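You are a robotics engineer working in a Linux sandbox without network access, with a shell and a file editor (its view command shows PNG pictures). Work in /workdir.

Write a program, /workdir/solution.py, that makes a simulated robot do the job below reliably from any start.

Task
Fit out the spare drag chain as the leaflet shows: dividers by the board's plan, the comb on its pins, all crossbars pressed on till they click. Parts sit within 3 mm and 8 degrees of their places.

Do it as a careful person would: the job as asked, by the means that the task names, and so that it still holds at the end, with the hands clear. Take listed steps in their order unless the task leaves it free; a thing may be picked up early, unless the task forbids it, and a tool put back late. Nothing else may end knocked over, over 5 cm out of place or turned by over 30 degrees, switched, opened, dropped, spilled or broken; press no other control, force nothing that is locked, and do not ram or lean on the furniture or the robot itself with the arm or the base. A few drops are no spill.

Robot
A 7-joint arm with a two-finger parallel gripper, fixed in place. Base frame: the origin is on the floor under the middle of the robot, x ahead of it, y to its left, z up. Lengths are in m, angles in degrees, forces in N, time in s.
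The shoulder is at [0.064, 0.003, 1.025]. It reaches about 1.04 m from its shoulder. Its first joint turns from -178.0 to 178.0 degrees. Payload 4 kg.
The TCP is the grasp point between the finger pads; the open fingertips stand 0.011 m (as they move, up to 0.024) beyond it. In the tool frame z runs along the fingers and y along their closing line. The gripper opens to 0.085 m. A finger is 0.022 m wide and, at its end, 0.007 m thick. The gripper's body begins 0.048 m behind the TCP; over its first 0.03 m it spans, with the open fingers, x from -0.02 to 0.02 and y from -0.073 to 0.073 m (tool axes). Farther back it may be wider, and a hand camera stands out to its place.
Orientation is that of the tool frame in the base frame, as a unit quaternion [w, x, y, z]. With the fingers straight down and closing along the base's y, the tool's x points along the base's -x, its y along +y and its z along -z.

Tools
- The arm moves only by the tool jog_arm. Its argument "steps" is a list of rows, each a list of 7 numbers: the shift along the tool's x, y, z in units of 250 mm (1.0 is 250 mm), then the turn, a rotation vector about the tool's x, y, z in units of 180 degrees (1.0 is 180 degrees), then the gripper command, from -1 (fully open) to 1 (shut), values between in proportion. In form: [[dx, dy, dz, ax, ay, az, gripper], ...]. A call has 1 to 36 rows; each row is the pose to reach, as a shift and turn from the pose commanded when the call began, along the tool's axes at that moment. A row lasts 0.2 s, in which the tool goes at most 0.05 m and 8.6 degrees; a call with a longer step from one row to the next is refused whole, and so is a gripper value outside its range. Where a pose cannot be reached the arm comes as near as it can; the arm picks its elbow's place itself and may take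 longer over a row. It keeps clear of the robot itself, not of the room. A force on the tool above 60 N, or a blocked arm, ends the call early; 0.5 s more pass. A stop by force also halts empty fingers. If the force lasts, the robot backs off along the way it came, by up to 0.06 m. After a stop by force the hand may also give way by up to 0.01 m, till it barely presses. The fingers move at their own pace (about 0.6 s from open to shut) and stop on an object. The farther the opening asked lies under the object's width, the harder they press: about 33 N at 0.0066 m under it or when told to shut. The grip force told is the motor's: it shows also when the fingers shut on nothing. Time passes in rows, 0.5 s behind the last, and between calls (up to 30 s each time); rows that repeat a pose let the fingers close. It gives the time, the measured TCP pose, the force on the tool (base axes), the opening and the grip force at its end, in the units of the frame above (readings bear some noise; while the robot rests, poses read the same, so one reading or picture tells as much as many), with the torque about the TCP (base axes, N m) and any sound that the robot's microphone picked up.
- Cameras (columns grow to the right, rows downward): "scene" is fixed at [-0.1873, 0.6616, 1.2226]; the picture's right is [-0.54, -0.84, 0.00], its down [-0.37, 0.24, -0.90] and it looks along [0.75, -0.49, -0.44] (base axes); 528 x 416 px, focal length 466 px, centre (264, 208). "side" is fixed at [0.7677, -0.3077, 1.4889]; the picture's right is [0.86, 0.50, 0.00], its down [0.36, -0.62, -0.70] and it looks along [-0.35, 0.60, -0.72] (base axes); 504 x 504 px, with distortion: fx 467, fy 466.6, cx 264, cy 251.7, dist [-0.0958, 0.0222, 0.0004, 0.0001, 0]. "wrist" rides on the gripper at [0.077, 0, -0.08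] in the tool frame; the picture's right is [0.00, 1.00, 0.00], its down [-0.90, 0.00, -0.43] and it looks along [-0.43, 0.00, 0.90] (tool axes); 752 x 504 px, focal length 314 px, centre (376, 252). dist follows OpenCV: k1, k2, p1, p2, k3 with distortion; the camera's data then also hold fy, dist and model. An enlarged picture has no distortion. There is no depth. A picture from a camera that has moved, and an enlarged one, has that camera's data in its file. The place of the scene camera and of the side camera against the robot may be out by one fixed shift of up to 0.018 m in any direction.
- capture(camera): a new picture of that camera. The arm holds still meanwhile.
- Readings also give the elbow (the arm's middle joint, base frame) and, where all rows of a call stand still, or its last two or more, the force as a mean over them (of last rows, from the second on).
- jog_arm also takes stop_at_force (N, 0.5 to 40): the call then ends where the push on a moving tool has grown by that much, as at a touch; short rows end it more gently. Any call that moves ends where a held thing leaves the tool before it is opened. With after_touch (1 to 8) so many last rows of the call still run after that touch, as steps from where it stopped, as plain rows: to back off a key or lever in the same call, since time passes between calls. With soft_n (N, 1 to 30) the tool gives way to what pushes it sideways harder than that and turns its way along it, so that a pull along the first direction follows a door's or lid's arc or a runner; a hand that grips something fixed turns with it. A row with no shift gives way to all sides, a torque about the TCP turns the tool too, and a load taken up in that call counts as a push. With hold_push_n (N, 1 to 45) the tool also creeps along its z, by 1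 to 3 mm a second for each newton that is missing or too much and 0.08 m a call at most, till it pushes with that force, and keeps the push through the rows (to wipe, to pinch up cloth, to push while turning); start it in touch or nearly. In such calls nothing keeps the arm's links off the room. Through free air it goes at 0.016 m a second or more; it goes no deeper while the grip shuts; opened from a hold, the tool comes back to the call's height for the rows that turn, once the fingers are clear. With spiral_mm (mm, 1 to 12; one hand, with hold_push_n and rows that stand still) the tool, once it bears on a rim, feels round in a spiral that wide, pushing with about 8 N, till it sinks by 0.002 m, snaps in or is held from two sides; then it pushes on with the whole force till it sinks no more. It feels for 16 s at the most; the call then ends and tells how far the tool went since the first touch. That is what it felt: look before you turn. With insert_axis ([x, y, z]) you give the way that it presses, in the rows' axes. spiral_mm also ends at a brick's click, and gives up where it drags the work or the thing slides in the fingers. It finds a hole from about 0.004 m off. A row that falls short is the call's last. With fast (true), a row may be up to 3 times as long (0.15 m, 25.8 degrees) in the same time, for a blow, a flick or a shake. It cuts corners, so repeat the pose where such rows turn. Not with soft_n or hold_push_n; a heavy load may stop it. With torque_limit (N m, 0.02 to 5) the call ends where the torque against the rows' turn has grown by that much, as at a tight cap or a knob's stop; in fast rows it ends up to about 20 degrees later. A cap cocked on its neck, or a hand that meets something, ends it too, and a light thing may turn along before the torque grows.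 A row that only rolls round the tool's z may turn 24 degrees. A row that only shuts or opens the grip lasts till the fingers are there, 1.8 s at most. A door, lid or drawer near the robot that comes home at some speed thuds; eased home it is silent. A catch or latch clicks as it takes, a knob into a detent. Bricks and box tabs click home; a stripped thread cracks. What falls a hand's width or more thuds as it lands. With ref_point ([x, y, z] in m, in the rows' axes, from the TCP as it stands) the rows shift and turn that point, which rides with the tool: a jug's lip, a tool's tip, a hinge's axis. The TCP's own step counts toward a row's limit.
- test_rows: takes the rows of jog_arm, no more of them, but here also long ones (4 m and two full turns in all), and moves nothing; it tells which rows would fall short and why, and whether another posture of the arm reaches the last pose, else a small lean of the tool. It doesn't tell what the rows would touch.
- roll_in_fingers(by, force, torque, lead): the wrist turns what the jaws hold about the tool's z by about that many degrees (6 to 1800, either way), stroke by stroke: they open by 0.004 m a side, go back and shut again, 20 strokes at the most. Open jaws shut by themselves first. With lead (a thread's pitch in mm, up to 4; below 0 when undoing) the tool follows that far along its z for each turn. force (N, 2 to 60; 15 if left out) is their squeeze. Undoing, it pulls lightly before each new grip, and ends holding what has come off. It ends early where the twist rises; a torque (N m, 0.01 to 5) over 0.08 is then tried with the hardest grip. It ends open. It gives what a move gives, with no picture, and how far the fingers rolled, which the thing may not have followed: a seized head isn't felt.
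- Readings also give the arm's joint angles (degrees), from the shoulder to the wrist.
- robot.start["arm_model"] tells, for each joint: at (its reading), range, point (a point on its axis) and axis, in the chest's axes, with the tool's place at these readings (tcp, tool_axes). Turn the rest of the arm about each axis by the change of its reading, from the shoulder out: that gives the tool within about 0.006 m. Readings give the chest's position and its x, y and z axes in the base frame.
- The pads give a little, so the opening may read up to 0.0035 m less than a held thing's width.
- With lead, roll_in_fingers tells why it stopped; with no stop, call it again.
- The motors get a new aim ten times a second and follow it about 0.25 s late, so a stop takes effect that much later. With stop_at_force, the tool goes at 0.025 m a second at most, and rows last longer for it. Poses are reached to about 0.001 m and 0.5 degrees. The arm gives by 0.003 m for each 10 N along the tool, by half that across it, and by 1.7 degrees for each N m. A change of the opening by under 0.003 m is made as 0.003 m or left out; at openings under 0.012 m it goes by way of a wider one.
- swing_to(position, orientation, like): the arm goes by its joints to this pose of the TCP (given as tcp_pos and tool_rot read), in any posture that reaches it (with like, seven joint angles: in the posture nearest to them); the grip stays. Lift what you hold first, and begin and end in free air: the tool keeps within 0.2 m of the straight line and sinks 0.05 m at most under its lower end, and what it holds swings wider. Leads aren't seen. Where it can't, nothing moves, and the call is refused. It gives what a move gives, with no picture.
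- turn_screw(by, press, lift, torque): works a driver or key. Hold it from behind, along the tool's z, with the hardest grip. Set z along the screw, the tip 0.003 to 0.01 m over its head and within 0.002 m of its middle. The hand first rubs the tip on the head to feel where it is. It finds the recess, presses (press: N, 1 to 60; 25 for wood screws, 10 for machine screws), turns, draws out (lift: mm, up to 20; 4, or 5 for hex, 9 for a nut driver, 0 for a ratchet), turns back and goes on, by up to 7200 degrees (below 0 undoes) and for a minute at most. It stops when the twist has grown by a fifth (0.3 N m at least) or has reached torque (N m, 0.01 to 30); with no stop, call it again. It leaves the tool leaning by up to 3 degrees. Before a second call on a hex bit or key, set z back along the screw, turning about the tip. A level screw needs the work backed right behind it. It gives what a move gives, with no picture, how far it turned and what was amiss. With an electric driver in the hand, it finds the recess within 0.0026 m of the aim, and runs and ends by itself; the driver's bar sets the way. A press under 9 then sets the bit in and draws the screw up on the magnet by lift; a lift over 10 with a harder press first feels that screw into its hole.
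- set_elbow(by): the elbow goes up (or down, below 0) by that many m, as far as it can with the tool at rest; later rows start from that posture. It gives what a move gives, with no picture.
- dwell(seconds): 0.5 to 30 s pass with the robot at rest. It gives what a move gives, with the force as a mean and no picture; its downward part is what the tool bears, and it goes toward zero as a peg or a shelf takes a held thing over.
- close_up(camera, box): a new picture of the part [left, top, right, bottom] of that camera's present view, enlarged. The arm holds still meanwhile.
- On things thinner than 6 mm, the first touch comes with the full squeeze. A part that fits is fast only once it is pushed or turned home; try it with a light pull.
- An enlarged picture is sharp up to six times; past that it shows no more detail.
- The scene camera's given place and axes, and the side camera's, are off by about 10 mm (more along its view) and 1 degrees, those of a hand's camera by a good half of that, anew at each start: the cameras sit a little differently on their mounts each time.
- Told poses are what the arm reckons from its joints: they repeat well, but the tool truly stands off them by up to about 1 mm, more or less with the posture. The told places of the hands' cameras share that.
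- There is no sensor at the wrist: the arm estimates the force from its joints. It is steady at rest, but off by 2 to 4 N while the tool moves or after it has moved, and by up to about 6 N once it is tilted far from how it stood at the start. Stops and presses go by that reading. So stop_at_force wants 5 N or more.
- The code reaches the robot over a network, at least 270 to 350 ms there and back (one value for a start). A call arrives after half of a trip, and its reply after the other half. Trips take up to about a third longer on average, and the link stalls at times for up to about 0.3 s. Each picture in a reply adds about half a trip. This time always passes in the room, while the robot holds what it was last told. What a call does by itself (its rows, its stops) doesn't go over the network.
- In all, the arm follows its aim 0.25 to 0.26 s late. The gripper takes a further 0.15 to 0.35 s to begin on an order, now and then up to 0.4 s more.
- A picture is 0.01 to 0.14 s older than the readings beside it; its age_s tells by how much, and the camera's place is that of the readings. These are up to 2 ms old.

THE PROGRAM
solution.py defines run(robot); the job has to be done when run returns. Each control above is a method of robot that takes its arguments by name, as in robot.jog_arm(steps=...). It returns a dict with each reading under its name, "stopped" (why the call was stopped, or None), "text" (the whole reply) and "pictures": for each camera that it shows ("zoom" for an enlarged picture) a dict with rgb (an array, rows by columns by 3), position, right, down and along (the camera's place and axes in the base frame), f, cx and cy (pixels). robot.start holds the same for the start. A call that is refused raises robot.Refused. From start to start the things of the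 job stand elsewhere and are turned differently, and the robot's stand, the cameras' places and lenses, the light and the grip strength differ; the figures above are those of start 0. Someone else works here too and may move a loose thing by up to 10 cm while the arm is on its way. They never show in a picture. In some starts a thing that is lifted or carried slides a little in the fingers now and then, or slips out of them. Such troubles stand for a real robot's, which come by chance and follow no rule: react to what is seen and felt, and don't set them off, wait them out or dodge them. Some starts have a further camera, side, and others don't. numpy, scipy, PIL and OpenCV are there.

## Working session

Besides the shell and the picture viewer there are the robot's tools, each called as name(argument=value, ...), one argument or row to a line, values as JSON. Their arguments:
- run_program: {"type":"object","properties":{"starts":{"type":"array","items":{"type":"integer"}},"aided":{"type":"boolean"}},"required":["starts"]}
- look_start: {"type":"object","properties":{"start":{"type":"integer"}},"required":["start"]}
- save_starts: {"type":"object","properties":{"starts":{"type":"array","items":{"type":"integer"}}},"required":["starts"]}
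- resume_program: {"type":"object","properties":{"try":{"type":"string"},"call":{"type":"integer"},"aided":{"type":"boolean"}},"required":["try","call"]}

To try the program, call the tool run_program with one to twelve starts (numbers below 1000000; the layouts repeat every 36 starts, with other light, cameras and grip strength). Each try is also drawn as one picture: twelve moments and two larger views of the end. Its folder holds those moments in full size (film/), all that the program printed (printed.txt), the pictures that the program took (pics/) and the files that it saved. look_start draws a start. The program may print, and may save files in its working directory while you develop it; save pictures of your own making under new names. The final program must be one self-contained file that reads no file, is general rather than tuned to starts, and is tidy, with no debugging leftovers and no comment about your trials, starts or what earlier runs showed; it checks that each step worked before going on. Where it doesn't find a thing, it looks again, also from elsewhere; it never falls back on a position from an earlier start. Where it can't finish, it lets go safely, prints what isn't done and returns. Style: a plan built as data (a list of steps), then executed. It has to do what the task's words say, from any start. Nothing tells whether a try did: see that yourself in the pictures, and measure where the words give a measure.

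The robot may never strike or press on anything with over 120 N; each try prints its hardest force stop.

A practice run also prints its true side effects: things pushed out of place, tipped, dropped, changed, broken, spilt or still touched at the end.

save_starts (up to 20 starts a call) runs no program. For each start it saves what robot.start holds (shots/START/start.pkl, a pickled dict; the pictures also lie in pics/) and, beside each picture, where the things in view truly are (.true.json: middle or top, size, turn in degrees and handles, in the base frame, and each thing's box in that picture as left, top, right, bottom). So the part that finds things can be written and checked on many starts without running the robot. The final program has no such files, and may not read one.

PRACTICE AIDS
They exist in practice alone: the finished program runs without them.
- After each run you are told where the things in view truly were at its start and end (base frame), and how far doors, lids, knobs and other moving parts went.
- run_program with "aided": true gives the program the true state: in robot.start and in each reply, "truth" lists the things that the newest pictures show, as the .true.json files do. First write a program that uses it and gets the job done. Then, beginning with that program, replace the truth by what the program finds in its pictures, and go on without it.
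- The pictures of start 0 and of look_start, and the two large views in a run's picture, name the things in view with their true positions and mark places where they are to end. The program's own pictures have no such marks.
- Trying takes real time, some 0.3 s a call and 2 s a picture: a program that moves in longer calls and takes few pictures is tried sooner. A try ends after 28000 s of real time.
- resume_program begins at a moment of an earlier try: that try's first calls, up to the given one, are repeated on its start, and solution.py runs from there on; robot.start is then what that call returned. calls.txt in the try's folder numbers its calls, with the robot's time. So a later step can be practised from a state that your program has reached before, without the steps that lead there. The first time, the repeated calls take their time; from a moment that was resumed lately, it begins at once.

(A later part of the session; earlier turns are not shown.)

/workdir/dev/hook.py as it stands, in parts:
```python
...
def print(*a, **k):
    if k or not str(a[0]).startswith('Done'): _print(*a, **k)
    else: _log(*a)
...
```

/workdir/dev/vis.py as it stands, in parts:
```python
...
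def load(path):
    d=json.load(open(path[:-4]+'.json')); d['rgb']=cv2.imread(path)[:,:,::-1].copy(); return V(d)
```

View /workdir/start0/pics/000_side.png

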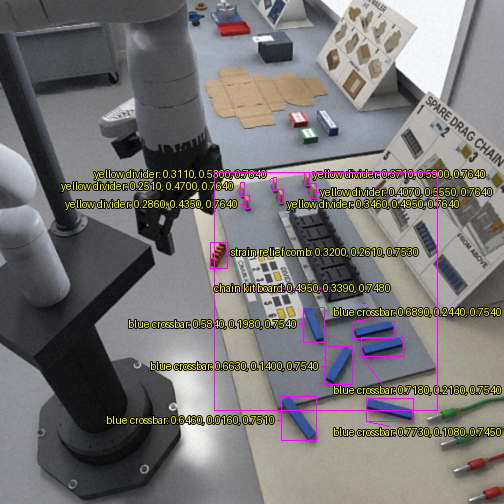

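View /workdir/start0/pics/000_scene.png

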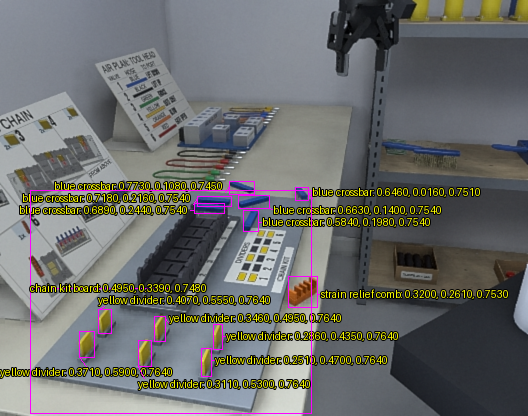

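```bash
cd /workdir && cat dev/lib.py dev/off.py dev/t8.py dev/t7.py dev/show.py dev/refit.py; ls pics; cat runs/013_start0/log.txt | head -150
```

```text
import glob,time,pickle,json,os,sys
exec(''.join(open(f).read() for f in sorted(glob.glob('src/[a-z]_*.py'))))
def things(i):
    T={}
    for f in glob.glob(f'shots/{i%36}/pics/*.true.json'):
        for t in json.load(open(f))['things']: T[(t['name'],tuple(t['centre']))]=t
    return list(T.values())
def true_kit(i):
    d=[t for t in things(i) if 'divider' in t['name']]
    R=turn('z',d[0]['yaw']); p=np.mean([t['centre'] for t in d],0)*1000-R@vec(-240,5,15)
    return Pose(p,R)
LOGS={int(f.split('start')[1].split('/')[0]):f for f in sorted(glob.glob('runs/01[12]_start*/log.pkl'))}
def loadlog(i):
    L=pickle.load(open(LOGS[i],'rb')); return L,Pose(*L['kit']),Pose(*L['mount'])
def save(name,im): cv2.imwrite('pics/'+name+'.png',np.clip(im,0,255).astype(np.uint8)[:,:,::-1])
def tile(ims,cols):
    h=max(i.shape[0] for i in ims); w=max(i.shape[1] for i in ims)
    M=np.zeros((h*((len(ims)+cols-1)//cols),w*cols,3),np.float32)
    for k,i in enumerate(ims): M[k//cols*h:k//cols*h+i.shape[0],k%cols*w:k%cols*w+i.shape[1]]=i
    return M
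def pic(path,mount=Pose()):
    d=json.load(open(path[:-4]+'.json')); d['rgb']=cv2.imread(path)[:,:,::-1].copy(); return View(d,mount)
np.set_printoptions(suppress=True,linewidth=200,precision=2)
def recal(i):
    f=f'dev/cache{i}.pkl'
    L,kit,mount=loadlog(i)
    if not os.path.exists(f):
        vs=[View(L[t],mount) for t in ['cal0','cal1','cal2','cal3','survey','barsA','combA','combB']]
        k2,m2,sh=fit_labels(vs,[kit]*len(vs),Pose(),True); pickle.dump((k2.p,k2.R,m2.p,m2.R),open(f,'wb'))
    a,b,c,d=pickle.load(open(f,'rb')); return L,Pose(a,b),Pose(c,d)
def overlay(kind,pose,v,solids,r=50,size=320):
    c=v.project(pose.p); s=r/v.scale(pose.p); k=size/2/s
    im=cv2.warpAffine(v.rgb,np.array([[k,0,size/2-c[0]*k],[0,k,size/2-c[1]*k]]),(size,size),flags=cv2.INTER_CUBIC)
    pts,n,e,f=match_outline(kind,pose,v,solids,1.0)
    for p,ok in zip(v.project(pose(pts)),f):
        q=(p-c)*k+size/2; cv2.circle(im,(int(round(q[0])),int(round(q[1]))),1,(0,255,0) if ok else (255,0,0),-1)
    return im
def desc(kit,pose):
    q=kit.inv()@pose; return f"{q.p.round(1)} yaw {azimuth(q.R[:,0]):.1f} tilt {angle_between(q.R[:,2],UP):.1f}"
KIND={k.name:k for k in KINDS}
class Run:
    def __init__(s,name):
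        s.dir=glob.glob(f'runs/{name}*')[0]; s.V,s.C=pickle.load(open(s.dir+'/dev.pkl','rb')); s.F=dict(zip([v['n'] for v in s.V],sorted(glob.glob(s.dir+'/pics/*_zoom.json'),key=lambda f:int(f.split('/')[-1].split('_')[0])))); s.V={v['n']:v for v in s.V}
        ns=list(s.V)[5:8]; s.gains=white_balance([s.view(n) for n in ns],s.kit(list(s.V)[9]))
    def view(s,n):
        d=s.V[n]; f=s.F[n][:-5]; p=json.load(open(f+'.json')); p['rgb']=cv2.imread(f+'.png')[:,:,::-1].copy()
        w=max(d['width'],0); v=View(p,Pose(*d['mount']),fingers(w,w).at(Pose(*d['tool']))); v.n=n; v.gains=getattr(s,'gains',1.0); return v
    def kit(s,n): return Pose(*s.V[n]['kit'])
    def call(s,c): return KIND[c['kind']],Pose(*c['guess']),[s.view(n) for n in c['views']],Solids((Pose(*p),h) for p,h in c['solids'])
exec(open('dev/lib.py').read())
class Fake:
    def __init__(s,i): s.start=pickle.load(open(f'shots/{i}/start.pkl','rb'))
def offline(i):
    j=Job(Fake(i)); j.kit=true_kit(i); j.loose=[]
    for t in things(i):
        for k in KINDS:
            if k.name in t['name']:
                R=turn('z',t['yaw']+(0 if k is DIVIDER else 90)); p=1000*np.array(t['centre']); q=j.kit.inv()(p)
                if t['tilt']>60: R=R@turn('x',90)
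                elif t['tilt']>3:
                    n=vec(1,0,0) if abs(q[0])-310>abs(q[1])-150 else vec(0,np.sign(q[1]),0)
                    R=spin(t['tilt']*np.cross(UP,j.kit.R@n))@R
                j.loose.append(Part(k,Pose(p,R)))
    return j
def show(j,p,r):
    if not r: return 'NONE'
    g,seat,goal=r; a,b=p.pose@g.tool,goal@g.tool; q=j.kit.inv()@goal
    return f'w {g.width}/{g.opening} pad {pad_area(p.kind,g)} lean {lean_of(a):.0f}/{lean_of(b):.0f} head {j.arm.heading(a):.0f}/{j.arm.heading(b):.0f} strain {j.arm.strain(a):.1f}/{j.arm.strain(b):.1f} intr {j.intrusion(a):.0f}/{j.intrusion(b):.0f} to {q.p.round()} yaw {azimuth(q.R[:,0]):.0f} roll {azimuth(q.R[2,::-1]):.0f}'
exec(open('dev/off.py').read())
for i in range(36):
    j=offline(i)
    for seat in [SLOT_SEATS[c] for c in [(0,0),(0,1),(2,1),(3,0),(5,0),(5,1)]]+[COMB_SEAT]+NOTCH_SEATS:
        p=min((p for p in j.loose if p.kind is seat.kind),key=lambda p:np.linalg.norm(p.pose.p-j.kit(seat.pose.p)))
        r=j.choose_grasp(p,[(seat,0)],32.0); odd=not r
        if not r: r=j.choose_grasp(p,j.resting_places(p),62.0)
        if r:
            g=r[0]; a=p.pose@g.tool
            odd|= g.width!=2*p.kind.half[1] or g.opening<g.width+10 or j.arm.strain(a)>0.7 or j.intrusion(a)>3 or pad_area(p.kind,g)<100 or lean_of(a)>24
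        if odd: print(i,p.kind.name,desc(j.kit,p.pose),show(j,p,r))
        j.loose.remove(p); j.fitted[seat]=Part(p.kind,j.kit@seat.pose)
exec(open('dev/lib.py').read())
R=Run('013')
keys=[]
for c in R.C:
    if c['kind']=='divider' and tuple(c['views']) not in [k for k,_ in keys]: keys.append((tuple(c['views']),c))
data=[(R.call(c),c,R.kit(k[0])) for k,c in keys]
def model(h,e,b): return [np.vstack([corners((-12,12),(b-2,2-b),(e-h,h-e)),corners((b-12,12-b),(-2,2),(e-h,h-e)),corners((e-12,12-e),(-2,2),(b-h,h-b)),corners((e-12,12-e),(b-2,2-b),(-h,h))])]
for h,e,b in [(15.5,1.2,.5),(15.5,1.0,.7),(16,1.2,.5),(15.5,0.8,0.4),(15.5,1.5,0.8)]:
    DIVIDER.pieces=model(h,e,b); out={}
    for (kind,g,vs,S),c,kit in data:
        pose,m=fit_pose(kind,g,vs,S,*c['args']); bias=[]
        for v in vs:
            pts,n,e_,f=match_outline(kind,pose,v,S,1.0); bias.append(np.mean((((e_-v.project(pose(pts)))*n).sum(1)*v.scale(pose.p))[f]))
        out.setdefault(c['by'],[]).append([kit.inv()(pose.p)[2] if c['by']!='measure_hold' else (g.inv()@pose).p[2],m,np.mean(bias)])
    print(h,e,b,{k:np.mean(v,0) for k,v in out.items()})
exec(open('dev/lib.py').read())
R=Run(sys.argv[1]); cols=int(sys.argv[2]); sc=float(sys.argv[3]); ims=[]
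for n in map(int,sys.argv[4:]):
    v=R.view(n); im=v.rgb.copy()
    cs=[c for c in R.C if n in c['views']]
    if cs and not os.environ.get('RAW'):
        c=max(cs,key=lambda c:c['merit']); kind,g,vs,S=R.call(c); pose=Pose(*c['pose'])
        pts,nn,e,f=match_outline(kind,pose,v,S,1.0)
        for p,ok in zip(v.project(pose(pts)),f): cv2.circle(im,(int(round(p[0])),int(round(p[1]))),1 if sc>0.7 else 2,(0,255,0) if ok else (255,0,0),-1)
    if os.environ.get('CROP'): im=im[:,126:626]
    im=cv2.resize(im,None,fx=sc,fy=sc,interpolation=cv2.INTER_AREA).clip(0,255).astype(np.uint8); cv2.putText(im,str(n),(3,14),0,0.5,(255,0,0),1); ims.append(im)
save('m',tile(ims,cols))
exec(open('dev/lib.py').read())
R=Run(sys.argv[1]); name=sys.argv[2]; print(R.gains)
seen=set()
for c in R.C:
    if c['kind']!=name or len(c['views'])>2: continue
    key=tuple(c['views'])
    if key in seen: continue
    seen.add(key); kind,g,vs,S=R.call(c); kit=R.kit(key[0])
    gs=[Pose(*d['guess']) for d in R.C if tuple(d['views'])==key]
    fits=[fit_pose(kind,g,vs,S,*c['args']) for g in gs]; pose,m=max(fits,key=lambda f:f[1])
    bias=[]
    for v in vs:
        pts,n,e,f=match_outline(kind,pose,v,S,1.0); bias.append(np.mean((((e-v.project(pose(pts)))*n).sum(1)*v.scale(pose.p))[f]))
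    q=kit.inv()@pose
    T=[t for t in R.V[key[-1]]['truth'] if name in t['name']]; t=min(T,key=lambda t:np.linalg.norm(1000*np.array(t['centre'])-pose.p)) if T else None
    print(key,c['by'],q.p.round(1),f"yaw {azimuth(q.R[:,0]):.1f} pitch {np.degrees(np.arcsin(q.R[2,0])):.1f} roll {azimuth(q.R[2,::-1]):.1f}",np.array([f[1] for f in fits]),'bias',np.array(bias),t and ((1000*np.array(t['centre'])-pose.p)@kit.R).round(1),t and t['tilt'])
    for d in R.C:
        if tuple(d['views'])==key: d['pose']=(pose.p,pose.R)
l
m.png
m1.png
m2.png
t2.png
t3.png
t4.png
t5.png
[11 34s] labels [494.8 338.7 748.9] -45.03 [-4.6  1.2 -8.6] [ 0.15 -0.13 -0.74] [0.93 0.99 0.99 0.99]
[19 50s] labels [494.7 338.8 749.1] -44.99 [-4.3  1.3 -8.6] [ 0.16 -0.2  -0.8 ] [0.93 0.99 0.99 0.99 0.97 0.97 0.81 0.57]
[19 50s]   survey comb [ -69.8 -178.3    7.1] yaw 145.4 pitch 1.1 roll 2.0  |true-est [ 1.2 -0.2 -3.2] yaw -124 tilt 0
[19 50s]   survey crossbar [361.2  33.9  -4. ] yaw 55.6 pitch -10.9 roll 91.4  |true-est [-1.2 -0.4 -0.1] yaw -32 tilt 0
[19 50s]   survey crossbar [260.6 -23.6   8.2] yaw 133.6 pitch 0.5 roll 96.6  |true-est [-1.1  2.  -3.3] yaw 43 tilt 0
[19 50s]   survey crossbar [165.2 -36.7   3.9] yaw 0.2 pitch -6.0 roll 75.9  |true-est [-2.5  0.3  1. ] yaw -90 tilt 0
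[19 50s]   survey crossbar [ 336.9 -125.1   -2.9] yaw 20.2 pitch -7.7 roll 79.4  |true-est [-1.8  3.8  4.9] yaw -70 tilt 8
[19 50s]   survey crossbar [245.   70.6   5.7] yaw 90.1 pitch -2.9 roll 110.9  |true-est [-0.3  0.4 -0.8] yaw -0 tilt 0
[19 50s]   survey crossbar [204.9  71.2   6.3] yaw 89.6 pitch 1.4 roll 8.7  |true-est [-0.5 -0.9 -1.4] yaw -0 tilt 0
[19 50s] cells YY...YY...YY
[23 68s] inspect True divider [-214.8    5.5   15. ] yaw 0.8 pitch 0.2 roll 1.6 [np.float64(0.81), np.float64(0.81), np.float64(0.25), np.float64(0.25)]  |true-est [-0.9 -0.1 -0.1] yaw -0 tilt 0
[23 68s]     grasp w 4.0/16.0 pad 308 lean 2/0 head 76/86 strain 0.0/0.0 intr 0/0 to [-109.1   29.    29.2] yaw -0.0 pitch 0.0 roll 0.0 cpu 0.2
[25 74s]     pick divider [-0.4  0.4 -0. ] [-0.1 -0.   0. ] merit 0.91  |true-est [-0.5 -0.5 -0.1] yaw -0 tilt 0
[32 86s]     picked w 4.1000000000000005 J [60. 48. -0. 79.  1. 52. 75.]
[34 89s]     measure_hold divider [ 0.  -0.3 -0.5] [ 0.2 -0.4 -0.1] merit 0.93  |true-est [-0.6  0.5  1.7] yaw -0 tilt 1
[38 96s]     push: over aim [0.4 0.3 2.5] F [-0.8  0.4  2.2]
[45 108s]     is_seated divider [-0.2 -0.2  0.5] [-0.6  0.2  0.7] merit 0.82  |true-est [-0.2  0.6 -0.8] yaw -0 tilt 0
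[45 108s] Done: divider in link 1, near slot
[49 116s] inspect True divider [-214.8   90.4   15.4] yaw 0.9 pitch -0.1 roll 0.1 [np.float64(0.82), np.float64(0.82), np.float64(0.25), np.float64(0.24)]  |true-est [-0.2  0.5 -0.5] yaw -0 tilt 0
[49 116s]     grasp w 4.0/16.0 pad 308 lean 0/0 head 78/86 strain 0.0/0.0 intr 0/0 to [-109.1   51.    29.2] yaw -0.0 pitch 0.0 roll 0.0 cpu 0.2
[51 120s]     pick divider [-0.7 -0.1 -0. ] [ 0.1 -0.  -0.3] merit 0.94  |true-est [ 0.6  0.6 -0.5] yaw -0 tilt 0
[58 132s]     picked w 4.1000000000000005 J [58. 59.  1. 53. -1. 67. 78.]
[60 135s]     measure_hold divider [ 0.2  0.2 -0.3] [ 0.2 -1.7  0.2] merit 0.73  |true-est [-0.1  0.3  0.9] yaw -0 tilt 0
[62 139s]     push: over aim [0.2 0.7 3.1] F [-1.6 -1.3  5. ]
[69 150s]     is_seated divider [0.5 0.3 0.4] [0.4 0.2 0.6] merit 0.83  |true-est [-0.2 -0.  -0.7] yaw -0 tilt 0
[69 150s] Done: divider in link 1, far slot
[73 158s] inspect True divider [-215.1  -79.4   15.3] yaw 0.8 pitch 0.0 roll 0.7 [np.float64(0.8), np.float64(0.8), np.float64(0.25), np.float64(0.24)]  |true-est [-0.6 -0.1 -0.4] yaw -0 tilt 0
[73 158s]     grasp w 4.0/16.0 pad 308 lean 1/0 head 73/94 strain 0.0/0.0 intr 0/0 to [-21.8  51.   29.2] yaw -0.0 pitch 0.0 roll 0.0 cpu 0.2
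[75 163s]     pick divider [-0.3  0.  -0. ] [ 0.  -0.  -0.1] merit 0.94  |true-est [-0.2 -0.1 -0.4] yaw -0 tilt 0
[82 175s]     picked w 4.1000000000000005 J [62. 40. -1. 97.  0. 43. 73.]
[84 178s]     measure_hold divider [ 0.2 -0.2 -0.1] [-0.1 -2.  -0. ] merit 0.91  |true-est [-0.7  0.2  0.6] yaw -0 tilt 0
[88 186s]     push: over aim [0.1 0.3 3.3] F [0.6 0.4 5.8]
[95 198s]     is_seated divider [0.  0.4 0.5] [-0.2  0.2  1.7] merit 0.79  |true-est [-0.1  0.6 -0.7] yaw 1 tilt 0
[95 198s] Done: divider in link 3, far slot
[99 206s] inspect True divider [-264.9    5.4   15.7] yaw 0.9 pitch -0.6 roll 0.2 [np.float64(0.8), np.float64(0.8), np.float64(0.26), np.float64(0.25)]  |true-est [-0.3 -0.  -0.8] yaw -0 tilt 0
[99 206s]     grasp w 4.0/16.0 pad 308 lean 1/0 head 71/99 strain 0.0/0.0 intr 0/0 to [21.8 29.  29.2] yaw -0.0 pitch 0.0 roll 0.0 cpu 0.2
[101 210s]     pick divider [-0.8  0.1 -0. ] [ 0.1 -0.  -0.3] merit 0.94  |true-est [ 0.5 -0.1 -0.7] yaw -0 tilt 0
[108 221s]     picked w 4.1000000000000005 J [65. 50.  1. 74. -2. 56. 73.]
[110 225s]     measure_hold divider [ 1.2 -0.1 -0.7] [ 0.2 -2.3  0.1] merit 0.94  |true-est [-0.6  0.6  1.2] yaw -0 tilt 2
[114 232s]     push: over aim [0.2 0.1 2.7] F [-1.6  1.7  4.9]
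[121 244s]     is_seated divider [0.3 0.4 0.5] [1.  0.  0.4] merit 0.81  |true-est [-0.2 -0.  -0.8] yaw -0 tilt 0
[121 244s] Done: divider in link 4, near slot
[125 252s] inspect True divider [-264.7   90.5   15.4] yaw 0.8 pitch 0.0 roll 0.7 [np.float64(0.82), np.float64(0.82), np.float64(0.25), np.float64(0.26)]  |true-est [-0.4 -0.3 -0.5] yaw -0 tilt 0
[125 252s]     grasp w 4.0/16.0 pad 308 lean 1/0 head 74/107 strain 0.0/0.0 intr 0/0 to [109.1  29.   29.2] yaw -0.0 pitch 0.0 roll 0.0 cpu 0.2
[127 256s]     pick divider [-0.8  0.1 -0. ] [ 0.  -0.  -0.2] merit 0.94  |true-est [ 0.4 -0.4 -0.5] yaw -0 tilt 0
[134 268s]     picked w 4.1000000000000005 J [63. 61.  3. 49. -3. 69. 75.]
[136 272s]     measure_hold divider [0.7 0.2 0.3] [ 0.1 -1.8  0.2] merit 0.68  |true-est [-0.3  0.2  1. ] yaw -0 tilt 0
[140 279s]     push: over aim [0.  0.4 3.4] F [-0.4  0.1  5.8]
[147 291s]     is_seated divider [-0.   0.1  1. ] [0.7 0.3 0.5] merit 0.77  |true-est [-0.9  0.3 -1.2] yaw -0 tilt 0
[147 291s] Done: divider in link 6, near slot
[151 300s] inspect True divider [-265.   -79.6   15.6] yaw 0.8 pitch -0.2 roll 0.5 [np.float64(0.79), np.float64(0.79), np.float64(0.26), np.float64(0.24)]  |true-est [-0.2  0.2 -0.7] yaw -0 tilt 0
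[151 300s]     grasp w 4.0/16.0 pad 308 lean 1/0 head 68/107 strain 0.0/0.0 intr 0/0 to [109.1  51.   29.2] yaw -0.0 pitch 0.0 roll 0.0 cpu 0.2
[153 304s]     pick divider [-0.5  0.3 -0. ] [ 0.1 -0.  -0.1] merit 0.93  |true-est [ 0.4 -0.1 -0.6] yaw -0 tilt 0
[158 314s]     picked w 4.1000000000000005 J [69. 41.  2. 93. -2. 45. 70.]
[160 318s]     measure_hold divider [ 0.3 -0.4 -1. ] [-0.2 -3.   0.1] merit 0.93  |true-est [0.2 0.1 0.4] yaw -0 tilt 0
[162 322s]     push: over aim [-0.3  0.5  3.9] F [-0.5 -0.9  5.5]
[169 335s]     is_seated divider [-0.3  0.4  0.7] [ 0.3 -0.   0.8] merit 0.76  |true-est [-0.6  0.5 -1. ] yaw -0 tilt 0
[169 335s] Done: divider in link 6, far slot
[173 344s] inspect True comb [ -68.  -179.1    3.3] yaw 145.6 pitch -0.7 roll -1.2 [np.float64(0.67), np.float64(0.67), np.float64(0.37), np.float64(0.37), np.float64(0.47)]  |true-est [-0.6  0.6  0.6] yaw -124 tilt 0
[173 344s]     grasp w 16.0/28.0 pad 423 lean 6/5 head 55/-8 strain 0.1/0.0 intr 0/0 to [-149.   40.   29.] yaw 90.0 pitch 0.0 roll 0.0 cpu 0.1
[175 349s]     pick comb [-0.5 -0.2 -0.1] [ 0.7 -0.1  0.2] merit 0.97  |true-est [-1.2  0.7  0.8] yaw -124 tilt 0
[182 360s]     picked w 15.9 J [ 56.  33.  10. 119.   0.  31.  52.]
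[184 364s]     measure_hold comb [-0.1 -0.4 -1.8] [ 0.7 -0.5 -0.7] merit 0.92  |true-est [-0.1  1.4  0. ] yaw 180 tilt 1
[188 372s]     push: over aim [-0.2 -0.6  3.1] F [ 0.4 -2.8  6.7]
[195 384s]     is_seated comb [ 0.2 -0.3 -0.3] [-0.9  1.   0.4] merit 0.63  |true-est [-0.4  0.5  0.2] yaw -179 tilt 0
[195 384s] Done: comb on its pins
[199 393s] inspect True crossbar [162.9 -37.3   8. ] yaw 0.1 pitch 0.0 roll 86.8 [np.float64(0.74), np.float64(0.68), np.float64(0.74)]  |true-est [-0.2  0.9 -3.1] yaw -90 tilt 0
[199 393s]     grasp none 0.0
[199 393s]     grasp w 76.0/85.0 pad 94 lean 27/35 head 25/81 strain 0.9/0.0 intr 0/0 to [-130.   -85.     8.4] yaw 90.0 pitch 0.0 roll 25.0 cpu 2.2
[201 402s]     pick crossbar [-1.4  1.4  1.1] [ 0.4  0.  -0.1] merit 0.47  |true-est [ 1.2  1.9 -4.6] yaw -90 tilt 0
[208 414s]     picked w 76.0 J [  6.  42.  -9. 109. -52.  10.  83.]
[210 420s]     measure_hold crossbar [ 0.1 -6.   0.3] [15.2  0.3 -0.1] merit 0.93  |true-est [-4.4  0.2 -0.2] yaw 1 tilt 61
[210 420s] TROUBLE the crossbar has shifted too far in the fingers
[213 427s]   ! jog_arm stopped in row 7: the force on the tool changed by as much as was asked; the commanded pose now lies on the row's line, as far along as the tool got  None F [1.  0.1 0.1] w 0.076 J [89. 55. 25. 90. 14. 54. 55.]
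[213 427s]     push: over aim [ 0.  -0.1  3.2] F [0.6 0.8 0.1]
[220 439s] inspect True crossbar [205.8  70.1   5.6] yaw 90.1 pitch -0.0 roll -8.2 [np.float64(0.74), np.float64(0.74), np.float64(0.68)]  |true-est [-1.4  0.2 -0.7] yaw -0 tilt 0
[220 439s]     grasp w 16.0/28.0 pad 154 lean 8/0 head 24/-4 strain 0.0/0.0 intr 0/0 to [-109.1   40.    52.3] yaw 90.0 pitch 0.0 roll 0.0 cpu 0.2
[222 444s]     pick crossbar [-0.7  0.1 -0.3] [ 0.1 -0.3 -0.1] merit 0.86  |true-est [-1.4  0.9 -0.4] yaw -0 tilt 0
[229 456s]     picked w 16.5 J [ 37.  63.  33.  53. -24.  66.  33.]
[231 459s]     measure_hold crossbar [ 0.5 -0.7 -1.7] [ 0.3  0.2 -0.1] merit 0.87  |true-est [-1.   1.6  1.6] yaw -0 tilt 4
[235 466s]     push: over aim [ 0.5 -0.2  2.6] F [-0.7 -3.3  4.5]
[242 476s]     is_seated crossbar [ 0.2 -0.6  1. ] [ 6.9 -0.1  0.1] merit 0.80  |true-est [-1.1  0.5 -0.4] yaw -0 tilt 0
[242 476s] TROUBLE the crossbar does not sit right
[246 485s] inspect True crossbar [245.8  69.7   4.8] yaw 90.0 pitch -0.1 roll -7.5 [np.float64(0.7), np.float64(0.77), np.float64(0.67)]  |true-est [-1.1  1.3  0.2] yaw -0 tilt 0
[246 485s]     grasp none 2.5
[246 485s]     grasp w 16.0/28.0 pad 132 lean 7/0 head 27/-77 strain 0.0/0.0 intr 0/0 to [ 40.  -85.    5.5] yaw -0.0 pitch 0.0 roll 0.0 cpu 2.4
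[248 494s]     pick crossbar [-1.2  0.2 -0.1] [ 0.  -0.6  0.1] merit 0.91  |true-est [-0.9  2.5  0.3] yaw -0 tilt 0
[253 503s]     picked w 16.5 J [ 31.  65.  29.  47. -20.  69.  33.]
[255 508s]     measure_hold crossbar [-0.4 -1.2 -5.4] [ 0.1 -7.4  0.2] merit 0.78  |true-est [2.6 1.6 5.6] yaw -90 tilt 6
[257 512s]     push: over aim [-0.3  0.7  2.8] F [-0.8  1.7  3.9]
[264 522s] inspect True crossbar [ 42.1 -84.4   8.5] yaw 1.1 pitch 0.6 roll 88.0 [np.float64(0.47), np.float64(0.47), np.float64(0.79)]  |true-est [-0.4  0.6 -3.6] yaw -89 tilt 0
[264 522s]     grasp none 0.0
[264 522s]     grasp w 76.0/85.0 pad 157 lean 2/0 head 14/13 strain 0.0/0.0 intr 0/0 to [ 40. -85.   8.] yaw -0.0 pitch 0.0 roll 90.0 cpu 1.5
[266 531s]     pick crossbar [ 0.8 -2.2 -0.4] [ 0.4  0.2 -0.2] merit 0.68  |true-est [-1.2  0.3 -1.4] yaw -89 tilt 0
[273 543s]     picked w 76.0 J [35. 42.  5. 97. -3. 43. 17.]
[275 544s]     measure_hold crossbar [ 0.6 -5.7  2.2] [-1.   0.1  0. ] merit 0.88  |true-est [-0.2  3.2  3.2] yaw -91 tilt 3
[279 550s]     push: over aim [-0.  -0.3  0.5] F [-2.4 -0.4 -0.5]
[286 563s] inspect True crossbar [ 39.8 -83.    8.7] yaw 0.1 pitch 0.2 roll 89.8 [np.float64(0.78), np.float64(0.58), np.float64(0.78)]  |true-est [-0.2  1.3 -3.8] yaw -90 tilt 0
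[286 563s]     grasp none 0.0
[286 563s]     grasp w 76.0/85.0 pad 157 lean 0/0 head 13/13 strain 0.0/0.0 intr 0/0 to [ 40. -85.   8.] yaw -0.0 pitch 0.0 roll 90.0 cpu 1.1
[288 569s]     pick crossbar [ 0.3 -2.3 -0.5] [0.4 0.2 0.1] merit 0.61  |true-est [-0.5  0.8 -1.5] yaw -90 tilt 0
[295 581s]     picked w 76.0 J [32. 41. -1. 99.  2. 39. 11.]
[297 582s]     measure_hold crossbar [ 0.1 -5.   0.5] [-2.2  0.3 -0.1] merit 0.84  |true-est [0.4 2.  1.6] yaw -90 tilt 0
[301 588s]     push: over aim [0.  0.3 0.4] F [-0.5 -1.2  1.4]
[308 601s] inspect True crossbar [ 40.7 -83.9   8.4] yaw -0.0 pitch 0.2 roll 89.6 [np.float64(0.79), np.float64(0.58), np.float64(0.79)]  |true-est [-0.4  0.1 -3.4] yaw -90 tilt 0
[308 601s]     grasp none 0.0
[308 601s]     grasp w 76.0/85.0 pad 157 lean 0/0 head 13/13 strain 0.0/0.0 intr 0/0 to [ 40. -85.   8.] yaw -0.0 pitch 0.0 roll 90.0 cpu 1.1
[310 608s]     pick crossbar [ 0.3 -1.6 -0.4] [0.4 0.1 0.1] merit 0.61  |true-est [-0.8 -0.3 -1.8] yaw -90 tilt 0
[316 618s]     picked w 76.0 J [27. 42. -8. 99.  8. 40.  6.]
[318 619s]     measure_hold crossbar [ 0.6 -5.8  2.5] [-0.6 -0.1  0.2] merit 0.88  |true-est [-0.2  3.   3.3] yaw -90 tilt 1
[322 625s]     push: over aim [-0.5 -0.1  0.3] F [-1.1 -0.1 -0.4]
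[329 638s] inspect True crossbar [ 39.1 -81.9   8.7] yaw 0.6 pitch 0.3 roll 90.0 [np.float64(0.77), np.float64(0.6), np.float64(0.77)]  |true-est [-0.2  1.  -3.7] yaw -90 tilt 0
[329 638s]     grasp none 0.0
[329 638s]     grasp w 76.0/85.0 pad 157 lean 0/0 head 13/13 strain 0.0/0.0 intr 0/0 to [ 40. -85.   8.] yaw -0.0 pitch 0.0 roll 90.0 cpu 1.2
[331 644s]     pick crossbar [ 0.2 -2.1 -0.4] [0.4 0.1 0.1] merit 0.63  |true-est [-0.4  0.6 -1.6] yaw -90 tilt 0
[338 656s]     picked w 76.0 J [ 22.  43. -15.  99.  16.  41.  -0.]
[340 658s]     measure_hold crossbar [ 0.7 -3.8  0.5] [-4.1  0.1  0.2] merit 0.85  |true-est [-1.4  1.1 -0.4] yaw -90 tilt 1
[344 664s]     push: over aim [-0.1  0.3  1.5] F [-1.7  1.6  2. ]
[351 676s] inspect True crossbar [ 39.6 -84.1   8.3] yaw -0.3 pitch 0.2 roll 88.9 [np.float64(0.79), np.float64(0.59), np.float64(0.79)]  |true-est [ 0.   1.1 -3.4] yaw -91 tilt 0
[351 676s]     grasp none 0.0
[351 676s]     grasp w 76.0/85.0 pad 157 lean 1/0 head 13/13 strain 0.0/0.0 intr 0/0 to [ 40. -85.   8.] yaw -0.0 pitch 0.0 roll 90.0 cpu 1.5
[353 684s]     pick crossbar [ 0.2 -1.7 -0.5] [0.4 0.1 0.1] merit 0.63  |true-est [-0.2  0.6 -1.7] yaw -91 tilt 0
[360 695s]     picked w 76.0 J [ 18.  44. -22.  98.  23.  43.  -7.]
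[362 696s]     measure_hold crossbar [ 0.3 -6.2  2.5] [-0.5 -0.   0.2] merit 0.87  |true-est [-0.7  2.7  2.6] yaw -90 tilt 1
[366 703s]     push: over aim [ 0.5 -0.3 -0.5] F [-0.5 -0.4  0.7]
[369 707s] TROUBLE the crossbar does not sit right
[370 709s] end cpu 39
```

```bash
cd /workdir && ls runs/004_start0/pics runs/005_start0/pics pics/l | head -60; cat dev/e1.py | head -40
```

```text
pics/l:
00.png
01.png
02.png
03.png
04.png
05.png
06.png
07.png
08.png
09.png
10.png
11.png
12.png
13.png
14.png
15.png
16.png
17.png
18.png
19.png
20.png
21.png
22.png
23.png
24.png
25.png
26.png
27.png
28.png
29.png
30.png
31.png
32.png
33.png
34.png
35.png
36.png
37.png
38.png
39.png
40.png
41.png
42.png
43.png
44.png
45.png
46.png
47.png
48.png
49.png
50.png
51.png

runs/004_start0/pics:
000_scene.json
000_scene.png
000_side.json
000_side.png
000_wrist.json
def run(robot):
    a=Arm(robot)
    B=np.array([0.495,0.339,0.749]); Q=Rz(-45)
    def W(u,v,z): return B+Q@np.array([u,v,z])
    def cam_at(c,R): return c-R@np.array([0.077,0,-0.08])
    def swing(p,R,like):
        o=a.take(robot.swing_to(position=[float(x) for x in p],orientation=[float(x) for x in R2q(R)],like=like)); a.cp=np.array(p); a.cR=R; a.show('swing'); print(o['text'])
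    R1=Q@Rz(70)@Ry(-35)@DOWN
    swing(cam_at(W(-0.1,-0.03,0.30),R1),R1,[45,20,0,80,0,60,150])
    o=robot.capture(camera='wrist'); print(o['text'])
    for b in ([100,50,400,250],[350,50,650,250],[100,200,400,400],[350,200,650,400]):
        o=robot.close_up(camera='wrist',box=b)
    R0=Q@Rz(-90)@DOWN
    R2=Q@Rz(-90)@Ry(20)@DOWN
    swing(cam_at(W(0.0,0.05,0.40),R2),R2,[45,20,0,80,0,60,0])
    robot.capture(camera='wrist')
    a.go(cam_at(W(-0.1,0.07,0.2),R2),R2); a.show()
    robot.capture(camera='wrist')
    robot.close_up(camera='wrist',box=[226,130,526,330])
    a.go(cam_at(W(-0.12,0.1,0.2),R0),R0); a.show()
    robot.capture(camera='wrist')
    robot.close_up(camera='wrist',box=[226,130,526,330])
    a.go(cam_at(W(0.22,0.1,0.2),R0),R0); a.show()
    robot.capture(camera='wrist')
    robot.close_up(camera='wrist',box=[226,100,526,300])
    a.go(cam_at(W(-0.069,-0.13,0.16),R0),R0); a.show()
    robot.capture(camera='wrist')
    robot.close_up(camera='wrist',box=[276,130,476,290])
```

```bash
cd /workdir && ls runs/004_start0/pics | grep png
```

```text
000_scene.png
000_side.png
000_wrist.png
003_wrist.png
004_zoom.png
006_zoom.png
007_zoom.png
008_zoom.png
010_wrist.png
013_wrist.png
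014_zoom.png
016_wrist.png
017_zoom.png
020_wrist.png
021_zoom.png
023_wrist.png
024_zoom.png
```

View /workdir/runs/004_start0/pics/003_wrist.png

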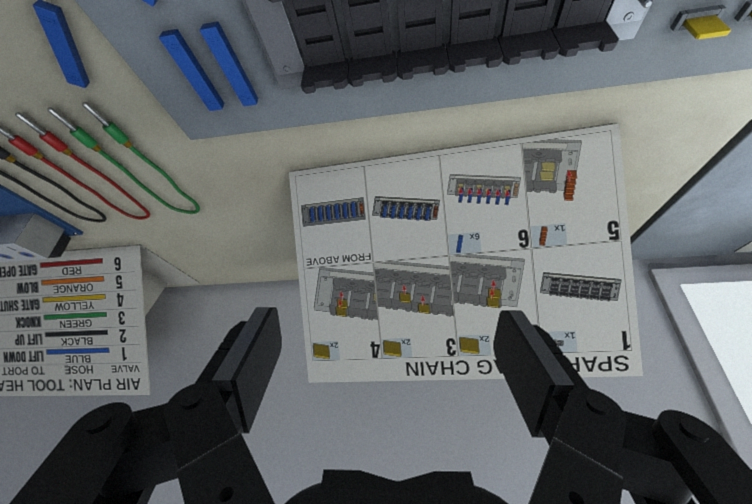

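View /workdir/runs/004_start0/pics/021_zoom.png

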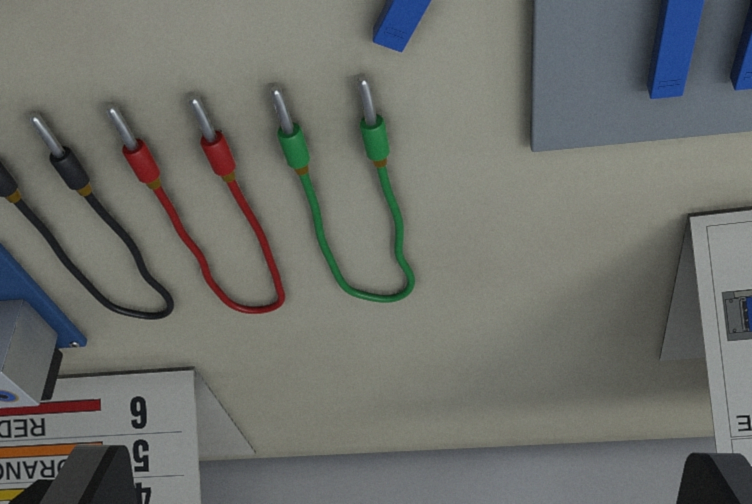

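```bash
cd /workdir && python3 -c "
import cv2,numpy as np
ims=[cv2.imread(f'runs/004_start0/pics/{n}_zoom.png')[::-1,::-1] for n in ('008','007','006','004')]
print([i.shape for i in ims])
h=min(i.shape[0] for i in ims); w=min(i.shape[1] for i in ims)
ims=[i[:h,:w] for i in ims]
cv2.imwrite('pics/m.png',np.vstack([np.hstack(ims[:2]),np.hstack(ims[2:])]))"
```

```text
[(504, 752, 3), (504, 752, 3), (504, 752, 3), (504, 752, 3)]
```

View /workdir/pics/m.png

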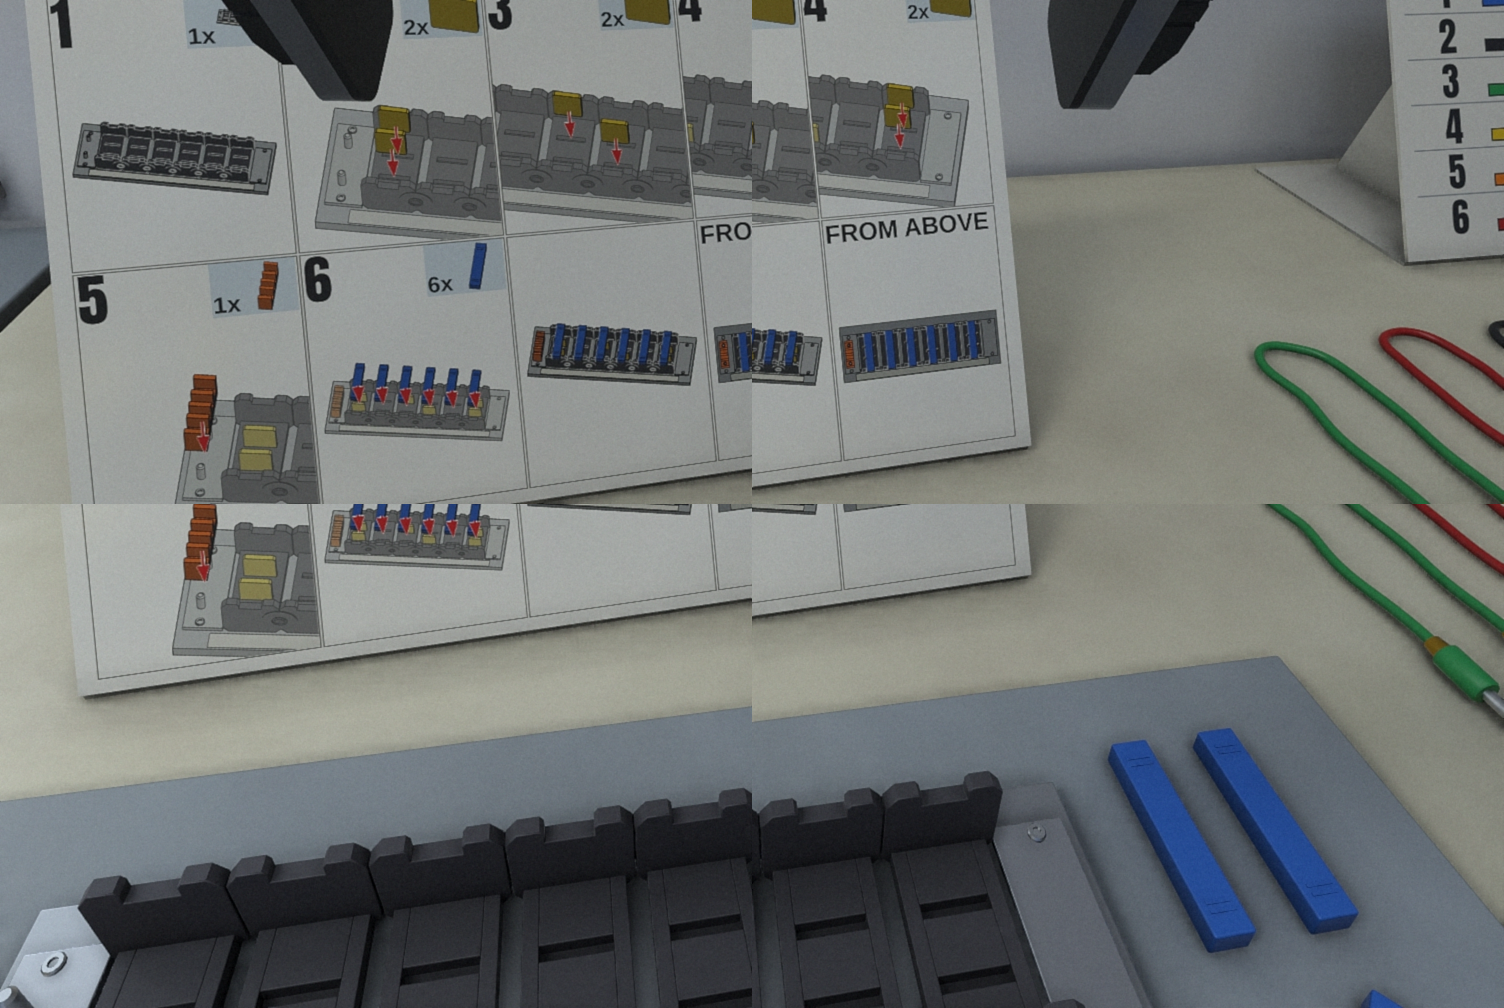

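```bash
cd /workdir && python3 dev/t7.py; python3 -c "
import json
for t in json.load(open('shots/0/pics/000_side.true.json'))['things']: print(t)" | cut -c1-250 | head -20; python3 dev/refit.py 013 crossbar; cat runs/013_start0/calls.txt | head -50; nproc
```

```text
15.5 1.2 0.5 {'best_fit': array([16.45,  0.95, -0.11]), 'pick': array([15.41,  0.96,  0.1 ]), 'measure_hold': array([0.93, 0.84, 0.03]), 'is_seated': array([30.57,  0.96, -0.03])}
15.5 1.0 0.7 {'best_fit': array([16.45,  0.96, -0.05]), 'pick': array([15.41,  0.95,  0.11]), 'measure_hold': array([0.67, 0.84, 0.04]), 'is_seated': array([30.6 ,  0.95,  0.04])}
16 1.2 0.5 {'best_fit': array([15.96,  0.94, -0.12]), 'pick': array([15.4 ,  0.96,  0.08]), 'measure_hold': array([0.32, 0.84, 0.03]), 'is_seated': array([30.09,  0.96, -0.04])}
15.5 0.8 0.4 {'best_fit': array([16.43,  0.92, -0.16]), 'pick': array([15.4 ,  0.96,  0.09]), 'measure_hold': array([0.38, 0.84, 0.03]), 'is_seated': array([30.55,  0.95, -0.08])}
15.5 1.5 0.8 {'best_fit': array([16.49,  0.97, -0.01]), 'pick': array([15.42,  0.95,  0.12]), 'measure_hold': array([1.35, 0.86, 0.05]), 'is_seated': array([30.64,  0.95,  0.07])}
{'name': 'yellow divider', 'centre': [0.407, 0.555, 0.764], 'size': [0.024, 0.004, 0.031], 'yaw': -45.0, 'tilt': 0, 'foot_top_z': [0.749, 0.78], 'box': [310, 183, 316, 198]}
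{'name': 'yellow divider', 'centre': [0.371, 0.59, 0.764], 'size': [0.024, 0.004, 0.031], 'yaw': -45.0, 'tilt': 0, 'foot_top_z': [0.749, 0.78], 'box': [304, 172, 309, 185]}
{'name': 'yellow divider', 'centre': [0.346, 0.495, 0.764], 'size': [0.024, 0.004, 0.031], 'yaw': -45.0, 'tilt': 0, 'foot_top_z': [0.749, 0.78], 'box': [278, 189, 283, 203]}
{'name': 'yellow divider', 'centre': [0.311, 0.53, 0.764], 'size': [0.024, 0.004, 0.031], 'yaw': -45.0, 'tilt': 0, 'foot_top_z': [0.749, 0.78], 'box': [273, 177, 276, 190]}
{'name': 'yellow divider', 'centre': [0.286, 0.435, 0.764], 'size': [0.024, 0.004, 0.031], 'yaw': -45.0, 'tilt': 0, 'foot_top_z': [0.749, 0.78], 'box': [244, 195, 249, 208]}
{'name': 'yellow divider', 'centre': [0.251, 0.47, 0.764], 'size': [0.024, 0.004, 0.031], 'yaw': -45.0, 'tilt': 0, 'foot_top_z': [0.749, 0.78], 'box': [240, 182, 244, 196]}
{'name': 'strain relief comb', 'centre': [0.32, 0.261, 0.753], 'size': [0.016, 0.054, 0.026], 'yaw': -169.0, 'tilt': 0, 'foot_top_z': [0.74, 0.766], 'box': [210, 242, 227, 268]}
{'name': 'blue crossbar', 'centre': [0.689, 0.244, 0.754], 'size': [0.016, 0.076, 0.011], 'yaw': -45.0, 'tilt': 0, 'foot_top_z': [0.749, 0.76], 'box': [353, 321, 394, 338]}
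{'name': 'blue crossbar', 'centre': [0.718, 0.216, 0.754], 'size': [0.016, 0.076, 0.011], 'yaw': -45.0, 'tilt': 0, 'foot_top_z': [0.749, 0.76], 'box': [361, 337, 403, 356]}
{'name': 'blue crossbar', 'centre': [0.773, 0.108, 0.745], 'size': [0.016, 0.076, 0.011], 'yaw': -77.0, 'tilt': 0, 'foot_top_z': [0.74, 0.751], 'box': [366, 398, 413, 421]}
{'name': 'blue crossbar', 'centre': [0.584, 0.198, 0.754], 'size': [0.016, 0.076, 0.011], 'yaw': -135.0, 'tilt': 0, 'foot_top_z': [0.749, 0.76], 'box': [303, 307, 324, 342]}
{'name': 'blue crossbar', 'centre': [0.663, 0.14, 0.754], 'size': [0.016, 0.076, 0.011], 'yaw': -2.0, 'tilt': 0, 'foot_top_z': [0.749, 0.76], 'box': [325, 346, 352, 384]}
{'name': 'blue crossbar', 'centre': [0.646, 0.016, 0.751], 'size': [0.016, 0.076, 0.011], 'yaw': -115.0, 'tilt': 8, 'foot_top_z': [0.74, 0.762], 'box': [281, 396, 316, 440]}
{'name': 'chain kit board', 'centre': [0.495, 0.339, 0.748], 'size': [0.62, 0.3, 0.016], 'yaw': -45.0, 'tilt': 0, 'foot_top_z': [0.74, 0.756], 'box': [214, 172, 437, 410]}
[1.08 1.   0.93]
(197, 199) best_fit [162.9 -37.1   5.5] yaw 0.3 pitch 0.1 roll 0.4 [0.68 0.96 0.68] bias [0.05 0.02] [-0.2  0.7 -0.6] 0
(201,) pick [161.2 -38.5   9.7] yaw 0.1 pitch 0.0 roll 87.3 [0.26] bias [0.58] [ 1.4  2.1 -4.8] 0
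(210,) measure_hold [-133.9  -85.9   22.7] yaw 90.2 pitch -0.5 roll 41.4 [0.69] bias [0.36] [ 5.2  0.1 -2.8] 61
(218, 220) best_fit [205.4  70.2   6.8] yaw 90.0 pitch -0.2 roll 0.9 [0.98 0.98 0.68] bias [ 0.03 -0.01] [-1.   0.1 -1.8] 0
(222,) pick [205.4  69.6   5.6] yaw 90.1 pitch 0.3 roll -8.2 [0.65] bias [0.44] [-1.   0.7 -0.7] 0
(231,) measure_hold [-108.8   42.4   71.7] yaw 89.9 pitch 1.1 roll 0.3 [0.79] bias [0.11] [-0.8 -0.2 -1.8] 4
(240, 242) is_seated [-108.5   40.2   53.6] yaw 90.0 pitch 0.1 roll 5.0 [0.87] bias [0.19 0.13] [-1.1  0.5 -0.6] 0
(244, 246) best_fit [245.4  69.7   5.9] yaw 90.1 pitch -0.0 roll 0.4 [0.85 0.97 0.62] bias [0.09 0.04] [-0.7  1.4 -0.9] 0
(248,) pick [245.4  69.1   4.8] yaw 90.1 pitch 0.2 roll -7.4 [0.59] bias [0.52] [-0.6  1.9  0.2] 0
(255,) measure_hold [ 43.4 -85.5  21.7] yaw 0.2 pitch 2.0 roll 0.3 [0.72] bias [0.07] [-1.   1.  -1.7] 6
(262, 264) best_fit [ 42.3 -84.3   5.6] yaw 1.1 pitch 0.9 roll 2.5 [0.81 0.81 0.21] bias [-0.02 -0.03] [-0.5  0.5 -0.7] 0
(266,) pick [ 42.6 -84.    6.3] yaw 1.0 pitch 0.4 roll 88.4 [0.26] bias [0.64] [-0.8  0.2 -1.4] 0
(275,) measure_hold [ 41.  -82.4  22.1] yaw -0.2 pitch -0.0 roll 89.3 [0.81] bias [0.07] [ 0.  -2.1 -3.2] 3
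(284, 286) best_fit [ 39.8 -83.    5.7] yaw 0.3 pitch 0.3 roll 1.6 [0.48 0.79 0.47] bias [ 0.01 -0.01] [-0.2  1.3 -0.8] 0
(288,) pick [ 40.1 -82.6   6.5] yaw -0.0 pitch 0.3 roll 90.2 [0.33] bias [0.57] [-0.5  0.9 -1.5] 0
(297,) measure_hold [ 40.1 -81.8  21.3] yaw 0.5 pitch 0.1 roll 90.4 [0.82] bias [0.08] [ 0.2 -2.  -3.4] 0
(306, 308) best_fit [ 40.7 -83.7   5.2] yaw 0.2 pitch 0.4 roll 3.3 [0.53 0.8  0.52] bias [0.04 0.05] [-0.4 -0.1 -0.3] 0
(310,) pick [ 41.  -83.5   6.7] yaw -0.1 pitch 0.3 roll 90.0 [0.29] bias [0.6] [-0.7 -0.3 -1.8] 0
(318,) measure_hold [ 38.8 -82.6  22.6] yaw -0.2 pitch 0.4 roll 90.6 [0.84] bias [0.02] [ 0.8 -1.9 -2.7] 1
(327, 329) best_fit [ 39.2 -81.9   5.7] yaw 0.7 pitch -0.1 roll 0.8 [0.27 0.79 0.27] bias [-0.02 -0.01] [-0.3  0.9 -0.8] 0
(331,) pick [ 39.3 -81.5   6.6] yaw 0.4 pitch 0.4 roll 90.3 [0.34] bias [0.56] [-0.4  0.6 -1.7] 0
(340,) measure_hold [ 41.1 -80.2  23.1] yaw 0.1 pitch 0.0 roll 88.2 [0.82] bias [0.01] [-0.7 -3.6 -6.2] 1
(349, 351) best_fit [ 39.5 -84.1   5.6] yaw -0.2 pitch 0.5 roll 0.2 [0.54 0.8  0.53] bias [ 0.01 -0.07] [ 0.1  1.  -0.6] 0
(353,) pick [ 39.8 -83.8   6.4] yaw -0.4 pitch 0.3 roll 89.3 [0.25] bias [0.7] [-0.2  0.7 -1.4] 0
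(362,) measure_hold [ 40.  -81.3  22.6] yaw -0.1 pitch 0.3 roll 88.8 [0.82] bias [0.03] [-0.4 -3.2 -4.7] 1
1 5.0 s jog_arm
2 12.9 s swing_to
3 13.3 s close_up
4 18.7 s jog_arm
5 19.0 s close_up
6 24.1 s jog_arm
7 24.5 s close_up
8 29.2 s jog_arm
9 29.5 s close_up
10 34.2 s jog_arm
11 34.5 s close_up
12 40.6 s jog_arm
13 40.9 s close_up
14 43.9 s jog_arm
15 44.2 s close_up
16 47.2 s jog_arm
17 47.6 s close_up
18 50.4 s jog_arm
19 50.8 s close_up
20 62.6 s jog_arm
21 62.9 s close_up
22 68.4 s jog_arm
23 68.7 s close_up
24 74.4 s jog_arm
25 74.7 s close_up
26 76.4 s jog_arm
27 77.6 s jog_arm
28 78.8 s jog_arm
29 81.3 s jog_arm
30 83.4 s jog_arm
31 84.9 s jog_arm
32 86.5 s jog_arm
33 89.4 s jog_arm
34 89.7 s close_up
35 91.2 s jog_arm
36 92.5 s jog_arm
37 93.7 s jog_arm
38 96.2 s jog_arm
39 97.2 s jog_arm
40 98.9 s jog_arm
41 100.6 s jog_arm
42 103.5 s jog_arm
43 103.8 s close_up
44 107.9 s jog_arm
45 108.2 s close_up
46 111.1 s jog_arm
47 111.5 s close_up
48 116.0 s jog_arm
49 116.3 s close_up
50 119.8 s jog_arm
2
```

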